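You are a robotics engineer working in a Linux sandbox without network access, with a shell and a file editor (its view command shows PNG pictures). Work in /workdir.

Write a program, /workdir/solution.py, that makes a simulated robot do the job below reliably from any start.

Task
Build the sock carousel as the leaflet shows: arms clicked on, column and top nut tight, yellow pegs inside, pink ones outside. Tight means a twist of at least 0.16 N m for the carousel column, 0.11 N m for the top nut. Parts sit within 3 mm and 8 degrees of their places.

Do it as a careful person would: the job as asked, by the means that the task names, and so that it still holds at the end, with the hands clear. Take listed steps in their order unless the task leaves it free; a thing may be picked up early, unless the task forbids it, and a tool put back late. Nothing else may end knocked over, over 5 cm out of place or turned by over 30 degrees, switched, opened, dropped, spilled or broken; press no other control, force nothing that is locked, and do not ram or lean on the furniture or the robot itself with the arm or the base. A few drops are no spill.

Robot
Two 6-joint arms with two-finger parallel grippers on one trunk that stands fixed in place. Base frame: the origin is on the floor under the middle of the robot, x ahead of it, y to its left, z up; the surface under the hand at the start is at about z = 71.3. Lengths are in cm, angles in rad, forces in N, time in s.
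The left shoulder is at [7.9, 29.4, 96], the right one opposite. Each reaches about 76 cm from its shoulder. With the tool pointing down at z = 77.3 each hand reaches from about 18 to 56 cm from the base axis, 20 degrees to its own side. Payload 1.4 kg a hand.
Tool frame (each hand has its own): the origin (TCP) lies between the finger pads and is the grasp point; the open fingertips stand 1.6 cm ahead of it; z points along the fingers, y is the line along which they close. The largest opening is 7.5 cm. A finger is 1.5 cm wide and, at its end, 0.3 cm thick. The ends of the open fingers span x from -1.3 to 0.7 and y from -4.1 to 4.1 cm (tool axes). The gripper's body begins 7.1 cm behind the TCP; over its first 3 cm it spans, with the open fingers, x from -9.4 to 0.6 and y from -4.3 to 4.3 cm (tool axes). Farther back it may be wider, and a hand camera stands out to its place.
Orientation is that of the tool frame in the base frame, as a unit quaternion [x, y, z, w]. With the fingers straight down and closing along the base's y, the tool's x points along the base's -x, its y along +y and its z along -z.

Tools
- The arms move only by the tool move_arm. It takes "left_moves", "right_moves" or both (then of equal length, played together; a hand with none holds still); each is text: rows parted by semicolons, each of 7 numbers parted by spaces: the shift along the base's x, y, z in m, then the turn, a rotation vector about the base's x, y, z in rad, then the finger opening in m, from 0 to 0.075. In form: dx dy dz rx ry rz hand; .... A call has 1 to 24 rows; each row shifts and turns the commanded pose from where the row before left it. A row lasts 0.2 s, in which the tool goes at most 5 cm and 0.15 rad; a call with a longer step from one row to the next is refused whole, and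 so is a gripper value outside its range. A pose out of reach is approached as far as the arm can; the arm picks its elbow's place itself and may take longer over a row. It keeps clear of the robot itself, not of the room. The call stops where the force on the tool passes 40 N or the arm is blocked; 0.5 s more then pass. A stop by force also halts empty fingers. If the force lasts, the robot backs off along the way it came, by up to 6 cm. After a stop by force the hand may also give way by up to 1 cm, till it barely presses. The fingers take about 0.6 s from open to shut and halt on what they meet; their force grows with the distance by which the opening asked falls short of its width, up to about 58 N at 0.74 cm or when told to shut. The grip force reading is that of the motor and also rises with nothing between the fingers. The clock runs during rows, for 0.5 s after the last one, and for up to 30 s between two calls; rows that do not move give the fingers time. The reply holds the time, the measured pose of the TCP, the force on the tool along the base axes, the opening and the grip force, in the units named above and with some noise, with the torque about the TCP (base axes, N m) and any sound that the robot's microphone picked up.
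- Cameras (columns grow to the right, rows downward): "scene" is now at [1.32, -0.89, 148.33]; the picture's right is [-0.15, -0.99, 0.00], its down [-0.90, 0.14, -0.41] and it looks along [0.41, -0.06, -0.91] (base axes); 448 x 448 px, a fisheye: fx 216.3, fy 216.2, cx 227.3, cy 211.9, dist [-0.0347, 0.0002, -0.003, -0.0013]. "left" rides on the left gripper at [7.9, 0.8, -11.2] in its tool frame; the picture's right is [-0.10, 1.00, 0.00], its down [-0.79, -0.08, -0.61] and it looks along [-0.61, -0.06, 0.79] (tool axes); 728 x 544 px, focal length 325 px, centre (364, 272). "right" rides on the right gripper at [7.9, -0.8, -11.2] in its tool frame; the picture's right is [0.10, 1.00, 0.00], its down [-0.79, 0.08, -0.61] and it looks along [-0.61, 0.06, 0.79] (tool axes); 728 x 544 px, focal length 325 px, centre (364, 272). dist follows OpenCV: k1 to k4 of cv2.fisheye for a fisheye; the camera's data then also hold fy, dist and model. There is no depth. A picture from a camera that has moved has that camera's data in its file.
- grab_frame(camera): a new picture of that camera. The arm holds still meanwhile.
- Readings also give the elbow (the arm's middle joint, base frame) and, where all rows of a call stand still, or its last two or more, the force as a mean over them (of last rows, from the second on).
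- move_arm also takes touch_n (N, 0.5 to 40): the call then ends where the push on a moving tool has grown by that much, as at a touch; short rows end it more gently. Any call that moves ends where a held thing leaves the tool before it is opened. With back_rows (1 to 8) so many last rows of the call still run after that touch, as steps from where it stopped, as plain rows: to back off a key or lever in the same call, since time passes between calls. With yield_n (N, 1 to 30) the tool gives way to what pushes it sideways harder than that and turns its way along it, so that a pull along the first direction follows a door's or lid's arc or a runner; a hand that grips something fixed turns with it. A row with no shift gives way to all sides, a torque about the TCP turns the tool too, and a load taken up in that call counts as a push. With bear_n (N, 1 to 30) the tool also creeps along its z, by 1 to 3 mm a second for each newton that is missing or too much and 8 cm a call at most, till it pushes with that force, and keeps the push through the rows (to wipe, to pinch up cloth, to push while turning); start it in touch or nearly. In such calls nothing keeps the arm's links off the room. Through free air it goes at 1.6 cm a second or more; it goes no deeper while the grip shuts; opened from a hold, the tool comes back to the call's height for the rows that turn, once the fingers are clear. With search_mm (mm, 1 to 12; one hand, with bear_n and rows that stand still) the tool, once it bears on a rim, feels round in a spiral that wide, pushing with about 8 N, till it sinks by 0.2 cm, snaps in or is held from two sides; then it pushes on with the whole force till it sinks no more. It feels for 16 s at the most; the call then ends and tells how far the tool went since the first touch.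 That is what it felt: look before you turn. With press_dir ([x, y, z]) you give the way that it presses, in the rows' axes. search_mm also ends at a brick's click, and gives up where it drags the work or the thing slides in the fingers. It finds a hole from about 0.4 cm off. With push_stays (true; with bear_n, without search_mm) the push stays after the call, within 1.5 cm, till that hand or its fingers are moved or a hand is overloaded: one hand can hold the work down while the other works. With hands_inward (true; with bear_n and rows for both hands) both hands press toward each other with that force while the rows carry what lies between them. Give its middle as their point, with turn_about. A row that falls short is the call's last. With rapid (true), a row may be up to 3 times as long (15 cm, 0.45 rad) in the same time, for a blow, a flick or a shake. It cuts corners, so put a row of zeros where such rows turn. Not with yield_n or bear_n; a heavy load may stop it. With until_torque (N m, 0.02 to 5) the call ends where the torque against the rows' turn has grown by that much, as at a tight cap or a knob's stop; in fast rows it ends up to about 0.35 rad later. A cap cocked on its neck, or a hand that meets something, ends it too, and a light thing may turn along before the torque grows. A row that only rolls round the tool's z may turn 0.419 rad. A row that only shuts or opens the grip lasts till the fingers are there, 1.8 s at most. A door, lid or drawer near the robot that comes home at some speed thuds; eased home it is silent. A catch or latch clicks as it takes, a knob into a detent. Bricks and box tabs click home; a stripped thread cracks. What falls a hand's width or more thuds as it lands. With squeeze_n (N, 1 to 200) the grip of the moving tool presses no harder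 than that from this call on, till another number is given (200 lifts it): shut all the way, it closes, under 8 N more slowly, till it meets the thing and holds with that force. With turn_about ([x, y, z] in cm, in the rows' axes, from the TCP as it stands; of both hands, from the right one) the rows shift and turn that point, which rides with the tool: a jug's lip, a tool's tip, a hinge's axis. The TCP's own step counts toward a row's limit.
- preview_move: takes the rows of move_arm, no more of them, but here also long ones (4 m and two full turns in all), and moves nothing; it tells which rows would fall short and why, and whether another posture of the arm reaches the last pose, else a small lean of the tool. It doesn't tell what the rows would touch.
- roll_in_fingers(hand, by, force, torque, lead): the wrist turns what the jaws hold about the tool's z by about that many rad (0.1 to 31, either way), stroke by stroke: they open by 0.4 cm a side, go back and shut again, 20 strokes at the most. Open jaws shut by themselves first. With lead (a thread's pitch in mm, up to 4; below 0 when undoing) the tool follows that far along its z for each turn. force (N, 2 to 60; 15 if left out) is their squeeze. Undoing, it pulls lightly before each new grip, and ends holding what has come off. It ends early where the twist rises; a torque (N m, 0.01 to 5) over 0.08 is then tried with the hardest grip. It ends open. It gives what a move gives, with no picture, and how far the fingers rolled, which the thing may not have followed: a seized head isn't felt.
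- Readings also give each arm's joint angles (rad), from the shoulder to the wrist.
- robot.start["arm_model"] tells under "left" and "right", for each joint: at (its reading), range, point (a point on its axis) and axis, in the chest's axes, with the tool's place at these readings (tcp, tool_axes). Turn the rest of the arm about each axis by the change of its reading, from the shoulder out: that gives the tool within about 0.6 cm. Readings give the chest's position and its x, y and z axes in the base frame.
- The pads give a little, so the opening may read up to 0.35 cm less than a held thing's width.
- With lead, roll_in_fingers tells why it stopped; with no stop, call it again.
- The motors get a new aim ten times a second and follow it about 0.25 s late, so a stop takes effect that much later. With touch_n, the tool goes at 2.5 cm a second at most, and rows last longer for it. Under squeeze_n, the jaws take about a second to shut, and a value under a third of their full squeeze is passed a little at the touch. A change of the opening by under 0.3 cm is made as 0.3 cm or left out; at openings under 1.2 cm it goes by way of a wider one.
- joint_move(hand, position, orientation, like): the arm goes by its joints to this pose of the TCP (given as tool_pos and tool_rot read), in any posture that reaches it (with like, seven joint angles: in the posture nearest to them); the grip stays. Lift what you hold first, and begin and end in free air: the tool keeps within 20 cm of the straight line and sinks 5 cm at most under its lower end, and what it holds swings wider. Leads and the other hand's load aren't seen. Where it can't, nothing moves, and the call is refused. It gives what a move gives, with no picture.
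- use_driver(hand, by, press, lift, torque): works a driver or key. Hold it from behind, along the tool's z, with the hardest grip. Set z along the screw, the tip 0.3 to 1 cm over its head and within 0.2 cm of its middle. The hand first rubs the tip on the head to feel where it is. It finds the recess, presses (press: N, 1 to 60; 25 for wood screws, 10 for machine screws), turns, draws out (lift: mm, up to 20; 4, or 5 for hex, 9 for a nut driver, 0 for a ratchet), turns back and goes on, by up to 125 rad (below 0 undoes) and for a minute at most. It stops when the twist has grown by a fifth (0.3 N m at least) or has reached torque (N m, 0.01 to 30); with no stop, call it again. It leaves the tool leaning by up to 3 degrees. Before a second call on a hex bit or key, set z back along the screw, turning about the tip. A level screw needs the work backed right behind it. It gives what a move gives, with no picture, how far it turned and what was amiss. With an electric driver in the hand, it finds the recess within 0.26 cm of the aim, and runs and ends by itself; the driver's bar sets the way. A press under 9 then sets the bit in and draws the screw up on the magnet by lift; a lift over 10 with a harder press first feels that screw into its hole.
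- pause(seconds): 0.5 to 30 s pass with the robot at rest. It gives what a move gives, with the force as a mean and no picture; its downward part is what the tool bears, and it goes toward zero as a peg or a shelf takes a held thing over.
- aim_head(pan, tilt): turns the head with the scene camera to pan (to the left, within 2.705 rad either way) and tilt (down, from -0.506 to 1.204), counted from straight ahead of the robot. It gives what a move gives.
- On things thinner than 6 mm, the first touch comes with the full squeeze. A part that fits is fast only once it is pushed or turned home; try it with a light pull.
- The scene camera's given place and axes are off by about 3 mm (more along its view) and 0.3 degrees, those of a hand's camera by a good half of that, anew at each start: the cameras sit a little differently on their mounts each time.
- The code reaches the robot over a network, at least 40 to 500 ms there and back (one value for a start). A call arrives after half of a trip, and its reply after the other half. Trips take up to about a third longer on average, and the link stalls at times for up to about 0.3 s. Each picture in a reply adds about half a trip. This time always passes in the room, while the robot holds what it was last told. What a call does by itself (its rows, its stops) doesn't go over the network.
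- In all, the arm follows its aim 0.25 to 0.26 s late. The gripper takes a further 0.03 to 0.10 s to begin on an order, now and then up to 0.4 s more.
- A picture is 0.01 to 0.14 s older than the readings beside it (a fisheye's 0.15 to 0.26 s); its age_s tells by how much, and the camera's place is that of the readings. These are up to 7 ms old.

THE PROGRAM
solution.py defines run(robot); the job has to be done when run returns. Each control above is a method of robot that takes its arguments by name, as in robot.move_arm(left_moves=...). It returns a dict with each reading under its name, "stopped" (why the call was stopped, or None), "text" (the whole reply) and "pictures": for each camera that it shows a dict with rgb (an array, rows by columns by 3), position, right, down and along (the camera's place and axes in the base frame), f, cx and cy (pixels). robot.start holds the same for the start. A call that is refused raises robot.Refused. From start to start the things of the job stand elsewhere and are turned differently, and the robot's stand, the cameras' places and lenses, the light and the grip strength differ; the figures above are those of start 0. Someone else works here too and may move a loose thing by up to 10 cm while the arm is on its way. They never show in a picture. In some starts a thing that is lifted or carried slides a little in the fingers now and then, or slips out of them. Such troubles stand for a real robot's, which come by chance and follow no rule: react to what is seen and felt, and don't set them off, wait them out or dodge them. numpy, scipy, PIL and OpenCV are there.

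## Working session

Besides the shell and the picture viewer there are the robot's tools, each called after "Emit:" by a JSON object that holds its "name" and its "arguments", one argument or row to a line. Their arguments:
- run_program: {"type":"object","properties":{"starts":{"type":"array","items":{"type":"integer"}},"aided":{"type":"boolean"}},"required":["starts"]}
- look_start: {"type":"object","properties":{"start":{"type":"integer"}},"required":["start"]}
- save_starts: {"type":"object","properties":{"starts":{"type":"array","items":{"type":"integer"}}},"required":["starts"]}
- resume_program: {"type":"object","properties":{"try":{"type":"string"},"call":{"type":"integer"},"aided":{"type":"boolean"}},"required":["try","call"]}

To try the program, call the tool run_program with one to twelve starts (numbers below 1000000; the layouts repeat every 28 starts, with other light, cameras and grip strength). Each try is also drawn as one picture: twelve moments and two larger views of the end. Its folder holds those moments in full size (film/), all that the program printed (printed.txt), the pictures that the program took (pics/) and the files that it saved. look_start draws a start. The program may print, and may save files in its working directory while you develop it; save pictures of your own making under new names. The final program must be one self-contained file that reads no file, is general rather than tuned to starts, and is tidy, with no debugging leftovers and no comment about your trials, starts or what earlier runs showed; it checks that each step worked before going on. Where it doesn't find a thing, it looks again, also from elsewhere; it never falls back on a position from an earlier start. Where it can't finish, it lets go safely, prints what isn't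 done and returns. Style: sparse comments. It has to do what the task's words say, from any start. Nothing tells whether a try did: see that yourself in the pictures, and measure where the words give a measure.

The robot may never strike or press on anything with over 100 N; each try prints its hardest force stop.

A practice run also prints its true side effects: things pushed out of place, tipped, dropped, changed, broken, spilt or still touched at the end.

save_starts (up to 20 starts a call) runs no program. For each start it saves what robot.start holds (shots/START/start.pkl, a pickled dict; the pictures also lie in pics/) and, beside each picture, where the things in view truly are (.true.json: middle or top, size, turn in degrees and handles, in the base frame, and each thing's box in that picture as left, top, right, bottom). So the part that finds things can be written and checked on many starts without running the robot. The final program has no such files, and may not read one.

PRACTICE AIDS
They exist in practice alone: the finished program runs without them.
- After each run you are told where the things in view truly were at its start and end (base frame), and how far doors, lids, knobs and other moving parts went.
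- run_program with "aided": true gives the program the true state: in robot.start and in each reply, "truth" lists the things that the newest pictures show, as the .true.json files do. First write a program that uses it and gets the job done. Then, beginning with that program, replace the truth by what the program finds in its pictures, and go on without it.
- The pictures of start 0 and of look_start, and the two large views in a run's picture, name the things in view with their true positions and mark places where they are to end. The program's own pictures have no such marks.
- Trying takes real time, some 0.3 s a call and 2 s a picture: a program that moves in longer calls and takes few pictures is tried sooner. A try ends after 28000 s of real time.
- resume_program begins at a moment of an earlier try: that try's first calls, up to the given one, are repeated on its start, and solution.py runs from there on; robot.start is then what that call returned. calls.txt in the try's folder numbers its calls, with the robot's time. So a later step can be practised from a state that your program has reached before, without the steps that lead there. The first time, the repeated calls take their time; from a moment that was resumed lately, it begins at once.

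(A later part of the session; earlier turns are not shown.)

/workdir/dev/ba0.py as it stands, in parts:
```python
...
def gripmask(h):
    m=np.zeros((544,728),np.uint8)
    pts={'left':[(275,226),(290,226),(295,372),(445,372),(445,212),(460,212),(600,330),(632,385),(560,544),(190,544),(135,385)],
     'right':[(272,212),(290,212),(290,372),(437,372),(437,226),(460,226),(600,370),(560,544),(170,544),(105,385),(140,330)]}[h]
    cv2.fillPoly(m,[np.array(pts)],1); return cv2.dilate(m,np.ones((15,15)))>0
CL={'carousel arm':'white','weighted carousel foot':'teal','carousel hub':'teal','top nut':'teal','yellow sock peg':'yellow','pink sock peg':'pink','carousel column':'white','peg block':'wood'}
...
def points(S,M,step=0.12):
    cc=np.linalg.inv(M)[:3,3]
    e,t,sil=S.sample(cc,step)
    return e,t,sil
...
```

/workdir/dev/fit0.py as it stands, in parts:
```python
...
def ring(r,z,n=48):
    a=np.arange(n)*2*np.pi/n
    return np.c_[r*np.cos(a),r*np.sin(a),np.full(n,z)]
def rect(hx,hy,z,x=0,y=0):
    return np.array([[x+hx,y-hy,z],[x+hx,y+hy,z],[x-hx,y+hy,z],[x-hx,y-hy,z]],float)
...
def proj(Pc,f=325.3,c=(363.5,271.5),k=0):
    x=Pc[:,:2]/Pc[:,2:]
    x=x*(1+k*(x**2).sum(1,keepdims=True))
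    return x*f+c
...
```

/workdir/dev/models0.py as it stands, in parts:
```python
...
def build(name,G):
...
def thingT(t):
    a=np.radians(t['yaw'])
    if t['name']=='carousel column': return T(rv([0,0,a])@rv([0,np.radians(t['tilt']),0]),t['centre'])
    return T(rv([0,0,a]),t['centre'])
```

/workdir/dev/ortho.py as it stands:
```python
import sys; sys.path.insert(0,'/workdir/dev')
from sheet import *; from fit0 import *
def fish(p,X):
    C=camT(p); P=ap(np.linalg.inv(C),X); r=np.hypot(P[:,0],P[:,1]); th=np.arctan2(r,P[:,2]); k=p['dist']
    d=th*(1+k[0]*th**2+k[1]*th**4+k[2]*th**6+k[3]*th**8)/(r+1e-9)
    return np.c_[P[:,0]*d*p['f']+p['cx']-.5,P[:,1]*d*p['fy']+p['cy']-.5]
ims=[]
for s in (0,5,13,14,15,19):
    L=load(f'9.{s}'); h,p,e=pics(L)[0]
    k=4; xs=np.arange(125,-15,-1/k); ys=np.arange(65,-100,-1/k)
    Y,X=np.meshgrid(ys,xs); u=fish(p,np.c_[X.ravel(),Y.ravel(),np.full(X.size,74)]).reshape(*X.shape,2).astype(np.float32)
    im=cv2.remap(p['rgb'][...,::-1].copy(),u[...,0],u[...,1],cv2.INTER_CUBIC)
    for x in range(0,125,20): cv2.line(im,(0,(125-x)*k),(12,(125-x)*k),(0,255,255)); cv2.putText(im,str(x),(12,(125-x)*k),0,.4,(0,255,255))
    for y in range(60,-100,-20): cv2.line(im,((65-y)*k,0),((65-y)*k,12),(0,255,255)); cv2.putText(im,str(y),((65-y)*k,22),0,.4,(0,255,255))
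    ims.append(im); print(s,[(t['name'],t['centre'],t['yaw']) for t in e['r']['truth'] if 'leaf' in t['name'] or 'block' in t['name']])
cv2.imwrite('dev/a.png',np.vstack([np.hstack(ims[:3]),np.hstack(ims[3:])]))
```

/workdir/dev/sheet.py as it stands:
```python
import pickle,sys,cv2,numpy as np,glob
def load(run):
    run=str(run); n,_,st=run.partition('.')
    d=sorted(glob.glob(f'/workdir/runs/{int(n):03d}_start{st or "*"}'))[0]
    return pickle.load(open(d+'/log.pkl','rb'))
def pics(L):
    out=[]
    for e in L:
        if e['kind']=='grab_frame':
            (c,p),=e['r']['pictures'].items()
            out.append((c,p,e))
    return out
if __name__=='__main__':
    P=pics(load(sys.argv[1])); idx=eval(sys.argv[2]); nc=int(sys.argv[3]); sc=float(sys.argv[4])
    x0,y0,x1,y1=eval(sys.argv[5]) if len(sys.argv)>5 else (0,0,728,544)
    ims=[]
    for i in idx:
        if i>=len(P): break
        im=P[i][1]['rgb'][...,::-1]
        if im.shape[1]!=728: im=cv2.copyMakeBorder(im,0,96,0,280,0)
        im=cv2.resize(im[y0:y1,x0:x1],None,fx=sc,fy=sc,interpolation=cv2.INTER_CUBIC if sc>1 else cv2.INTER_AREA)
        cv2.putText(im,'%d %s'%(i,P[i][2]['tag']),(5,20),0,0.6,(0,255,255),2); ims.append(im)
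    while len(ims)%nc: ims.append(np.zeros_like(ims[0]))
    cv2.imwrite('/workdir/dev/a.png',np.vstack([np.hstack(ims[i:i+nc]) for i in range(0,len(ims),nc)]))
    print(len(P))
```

View /workdir/dev/a.png

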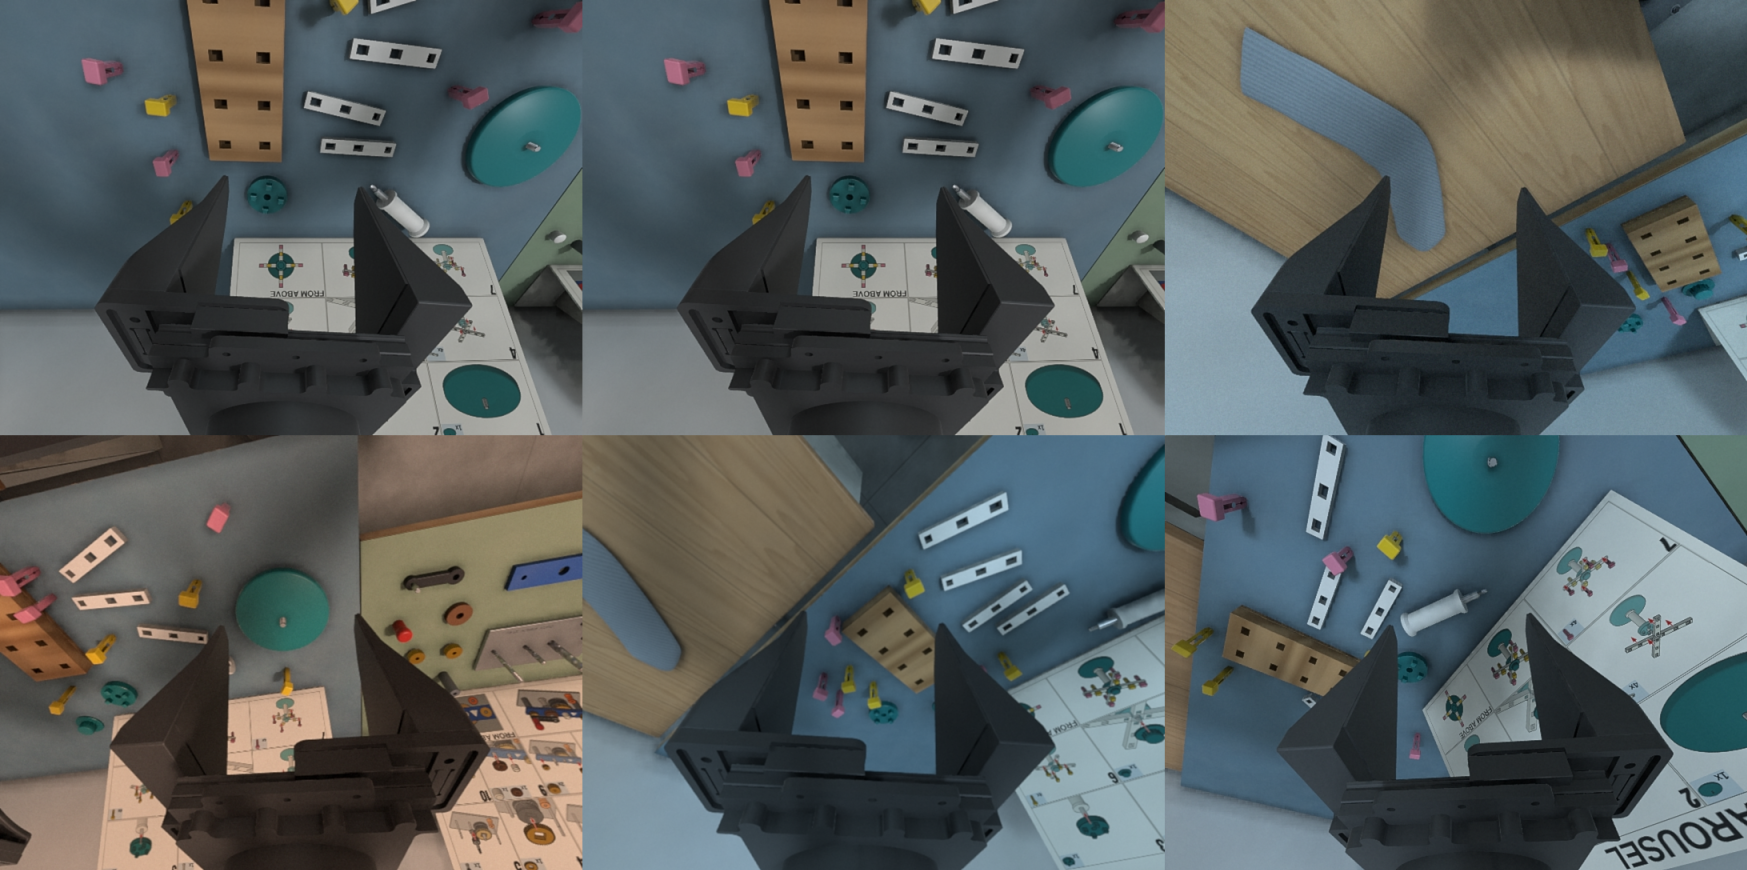

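```bash
cd /workdir && cat > dev/colstat.py <<'E'
import sys; sys.path.insert(0,'/workdir/dev')
from ba0 import *
SH={n:build(n,G) for n in CL}
for run in ('7.1','7.10','7.17'):
  V,am=pickle.load(open(f'dev/pnp{run}.pkl','rb')); P=pics(load(run))
  for hand in ('left','right'):
    acc={}
    for v in V:
        if v['good']<0.65 or v['h']!=hand: continue
        h,p,e=P[v['i']]; f=cv2.GaussianBlur(p['rgb'].astype(np.float32),(0,0),0.8)
        ref=f[470:530,280:460].reshape(-1,3).mean(0); f=f*ref.mean()/ref+3; lg=np.log(f)
        F=np.dstack([lg[...,0]-lg[...,1],lg[...,2]-lg[...,1],f.mean(2)]); gm=gripmask(h); allm=np.zeros((544,728),np.uint8); ms=[]
        for t in e['r']['truth']:
            if t['name'] not in SH: continue
            S=SH[t['name']]; M=np.linalg.inv(v['C'])@thingT(t)
            if not 5<M[2,3]<35: continue
            ee,tt,sil=points(S,M,0.2); X=ap(M,S.a[ee])
            if X[:,2].min()<2: continue
            m=np.zeros((544,728),np.uint8)
            if 'peg' in t['name'] and 'sock' in t['name']: X=ap(M,np.vstack([rect(1,.7,1.45),rect(1,.7,2.65)]))
            if 'col' in t['name']: X=ap(M,np.vstack([ring(1.3,-5),ring(1.3,2)]))
            if 'arm' in t['name']: X=ap(M,rect(1.2,.8,.5,-2))
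            if 'foot' in t['name']: X=ap(M,ring(6.6,-.5))
            if 'hub' in t['name']: X=ap(M,ring(2.9,.1))
            if 'nut' in t['name']: X=ap(M,ring(2.6,-.7))
            cv2.fillConvexPoly(m,cv2.convexHull(proj(X).astype(np.int32)),1); allm|=m; ms.append((t['name'],m))
        for n,m in ms:
            k=(cv2.erode(m,np.ones((4,4)))>0)&~gm; acc.setdefault(n,[]).append(F[k])
        k=(cv2.dilate(allm,np.ones((61,61)))>0)&~(cv2.dilate(allm,np.ones((31,31)))>0)&~gm; acc.setdefault('table',[]).append(F[k])
    print(run,hand)
    for n,a in sorted(acc.items()):
        a=np.vstack(a)
        if len(a): print('  %-24s'%n,*[np.round(np.percentile(a[:,i],[10,50,90]),2 if i<2 else 0) for i in range(3)])
E
python3 dev/colstat.py
```

```text
7.1 left
  carousel arm             [-0.02 -0.01  0.  ] [-0.04 -0.03 -0.  ] [120. 162. 199.]
  carousel column          [-0.03 -0.01 -0.  ] [-0.04 -0.02 -0.  ] [107. 135. 179.]
  carousel hub             [-1.44 -0.94 -0.7 ] [-0.01  0.01  0.03] [41. 69. 85.]
  peg block                [0.21 0.24 0.28] [-0.44 -0.37 -0.33] [ 48.  92. 120.]
  pink sock peg            [0.37 0.45 0.48] [0.13 0.16 0.19] [ 81. 111. 146.]
  table                    [-0.2  -0.19 -0.04] [0.01 0.08 0.1 ] [ 60.  94. 121.]
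  top nut                  [-1.6  -1.06 -0.76] [-0.01  0.01  0.02] [33. 54. 76.]
  weighted carousel foot   [-0.99 -0.88 -0.58] [0.   0.01 0.04] [ 69.  92. 112.]
  yellow sock peg          [0.13 0.16 0.18] [-1.45 -1.22 -0.87] [ 72.  99. 137.]
7.1 right
  carousel arm             [0.01 0.02 0.02] [-0.05 -0.04 -0.03] [147. 176. 192.]
  carousel column          [-0.02  0.01  0.02] [-0.06 -0.04 -0.02] [ 76. 148. 186.]
  carousel hub             [-1.28 -0.87 -0.57] [-0.01  0.    0.02] [34. 57. 79.]
  peg block                [0.22 0.26 0.3 ] [-0.41 -0.35 -0.27] [ 57.  90. 113.]
  pink sock peg            [0.39 0.47 0.5 ] [0.11 0.14 0.16] [ 74. 114. 145.]
  table                    [-0.19 -0.17  0.01] [-0.03  0.06  0.08] [ 58.  89. 109.]
  top nut                  [-1.66 -1.13 -0.85] [-0.    0.02  0.04] [30. 52. 67.]
  weighted carousel foot   [-0.94 -0.75 -0.48] [-0.02  0.    0.01] [61. 72. 87.]
  yellow sock peg          [0.15 0.18 0.2 ] [-1.45 -1.2  -0.79] [ 68.  92. 128.]
7.10 left
  carousel arm             [-0.03 -0.    0.04] [-0.03 -0.    0.02] [112. 145. 179.]
  carousel column          [-0.01  0.02  0.06] [-0.04 -0.    0.02] [ 92. 152. 188.]
  carousel hub             [-1.41 -0.99 -0.78] [-0.01  0.02  0.03] [48. 71. 82.]
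  peg block                [0.2  0.24 0.29] [-0.39 -0.34 -0.3 ] [ 52.  86. 104.]
  pink sock peg            [0.38 0.47 0.53] [0.13 0.17 0.2 ] [ 71.  90. 133.]
  table                    [-0.22 -0.17  0.01] [-0.02  0.09  0.12] [ 58.  85. 112.]
  top nut                  [-1.11 -0.97 -0.79] [0.02 0.02 0.03] [51. 68. 73.]
  weighted carousel foot   [-1.06 -0.94 -0.67] [0.   0.03 0.05] [73. 86. 98.]
  yellow sock peg          [0.14 0.17 0.22] [-1.46 -1.32 -0.83] [ 75. 102. 129.]
7.10 right
  carousel arm             [-0.04 -0.02  0.  ] [-0.03  0.    0.02] [146. 170. 188.]
  carousel column          [-0.03 -0.    0.03] [-0.05 -0.01  0.02] [ 97. 157. 190.]
  carousel hub             [-1.24 -0.93 -0.56] [-0.02  0.02  0.03] [46. 69. 91.]
  pink sock peg            [0.33 0.45 0.5 ] [0.13 0.17 0.2 ] [ 76. 114. 145.]
  table                    [-0.22 -0.19 -0.01] [-0.01  0.09  0.12] [ 63.  92. 114.]
  top nut                  [-1.67 -1.03 -0.83] [0.01 0.04 0.08] [27. 49. 65.]
  weighted carousel foot   [-0.96 -0.81 -0.54] [-0.01  0.01  0.04] [63. 76. 88.]
  yellow sock peg          [0.11 0.15 0.19] [-1.47 -1.2  -0.7 ] [ 67.  98. 140.]
7.17 left
  carousel arm             [-0.    0.01  0.01] [-0.02 -0.    0.02] [142. 203. 222.]
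  carousel column          [-0.03  0.    0.02] [-0.03 -0.    0.01] [ 93. 148. 210.]
  peg block                [0.21 0.24 0.29] [-0.37 -0.32 -0.27] [ 62.  99. 139.]
  pink sock peg            [0.42 0.47 0.49] [0.14 0.18 0.2 ] [ 99. 129. 168.]
  table                    [-0.21 -0.19 -0.14] [0.06 0.1  0.13] [ 63.  97. 125.]
  top nut                  [-1.64 -0.96 -0.7 ] [0.   0.04 0.06] [38. 60. 83.]
  weighted carousel foot   [-0.98 -0.87 -0.66] [0.02 0.04 0.05] [64. 79. 98.]
  yellow sock peg          [0.14 0.17 0.2 ] [-1.42 -1.23 -0.78] [ 81. 116. 152.]
7.17 right
  carousel arm             [-0.01  0.01  0.02] [-0.02 -0.01  0.01] [160. 202. 225.]
  carousel column          [-0.04  0.    0.02] [-0.03 -0.01  0.01] [108. 176. 208.]
  carousel hub             [-1.68 -0.94 -0.83] [0.01 0.03 0.04] [40. 69. 77.]
  peg block                [0.21 0.25 0.29] [-0.39 -0.33 -0.26] [ 45. 102. 125.]
  pink sock peg            [0.4  0.47 0.5 ] [0.12 0.16 0.19] [ 81. 112. 149.]
  table                    [-0.2  -0.18 -0.03] [0.01 0.1  0.12] [ 60. 106. 123.]
  top nut                  [-1.36 -0.88 -0.67] [0.   0.03 0.05] [39. 66. 86.]
  weighted carousel foot   [-1.02 -0.87 -0.54] [0.02 0.04 0.05] [ 86.  97. 117.]
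  yellow sock peg          [0.06 0.16 0.19] [-1.37 -1.13 -0.38] [ 64. 101. 151.]
```

```bash
cd /workdir && python3 dev/ortho.py && python3 - <<'E'
import json,glob
names=set()
for s in range(28):
    for f in glob.glob(f'shots/{s}/pics/*scene.true.json'):
        T=json.load(open(f))['things']
        for t in T: names.add(t['name'])
        print(s,[(t['name'][:9],t['centre'][:2],t['yaw']) for t in T if 'leaf' in t['name'] or 'foot' in t['name']])
print(names)
E
```

```text
0 []
5 [('peg block', [32.5, -54.5, 75.2], -90.0)]
13 []
14 []
15 []
19 []
0 [('weighted ', [32.7, 24.5], -36.0)]
1 [('weighted ', [37.8, 6.1], -91.0)]
2 [('weighted ', [28.6, 16.6], -42.0)]
3 [('weighted ', [37.8, -7.3], -91.0)]
4 [('weighted ', [28.9, 16.9], -47.0)]
5 [('weighted ', [36.6, -19.8], -96.0)]
6 [('weighted ', [25.9, 21.5], -53.0)]
7 [('weighted ', [36.9, 9.7], -64.0)]
8 [('weighted ', [41.0, -8.5], -105.0)]
9 [('weighted ', [38.4, 6.6], -110.0)]
10 [('weighted ', [39.4, 8.0], -93.0)]
11 [('weighted ', [26.4, 16.9], -35.0), ('carousel ', [55.4, 28.5], -45.0)]
12 [('weighted ', [31.2, 19.4], -52.0)]
13 [('weighted ', [28.0, 23.6], -50.0), ('carousel ', [54.7, 28.7], -43.0)]
14 [('weighted ', [46.6, 6.4], -81.0)]
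15 [('weighted ', [35.2, 22.9], -81.0)]
16 [('weighted ', [34.1, 19.3], -40.0)]
17 [('weighted ', [34.3, -4.1], -78.0)]
18 [('weighted ', [27.9, 24.0], -109.0)]
19 [('weighted ', [37.2, 22.4], -28.0)]
20 [('weighted ', [32.2, 23.9], -66.0)]
21 [('weighted ', [38.0, 16.8], -156.0)]
22 [('weighted ', [35.2, 18.6], -56.0)]
23 [('weighted ', [31.0, 19.2], -56.0)]
24 [('weighted ', [27.1, 26.0], -27.0)]
25 [('weighted ', [23.6, 21.5], -43.0)]
26 [('weighted ', [29.6, 15.0], -48.0)]
27 [('weighted ', [34.2, 18.5], -54.0)]
{'pink sock peg', 'crank grip', 'weighted carousel foot', 'sock', 'carousel leaflet', 'carousel column', 'peg block', 'top nut', 'crank arm', 'carousel hub', 'yellow sock peg', 'carousel arm'}
```

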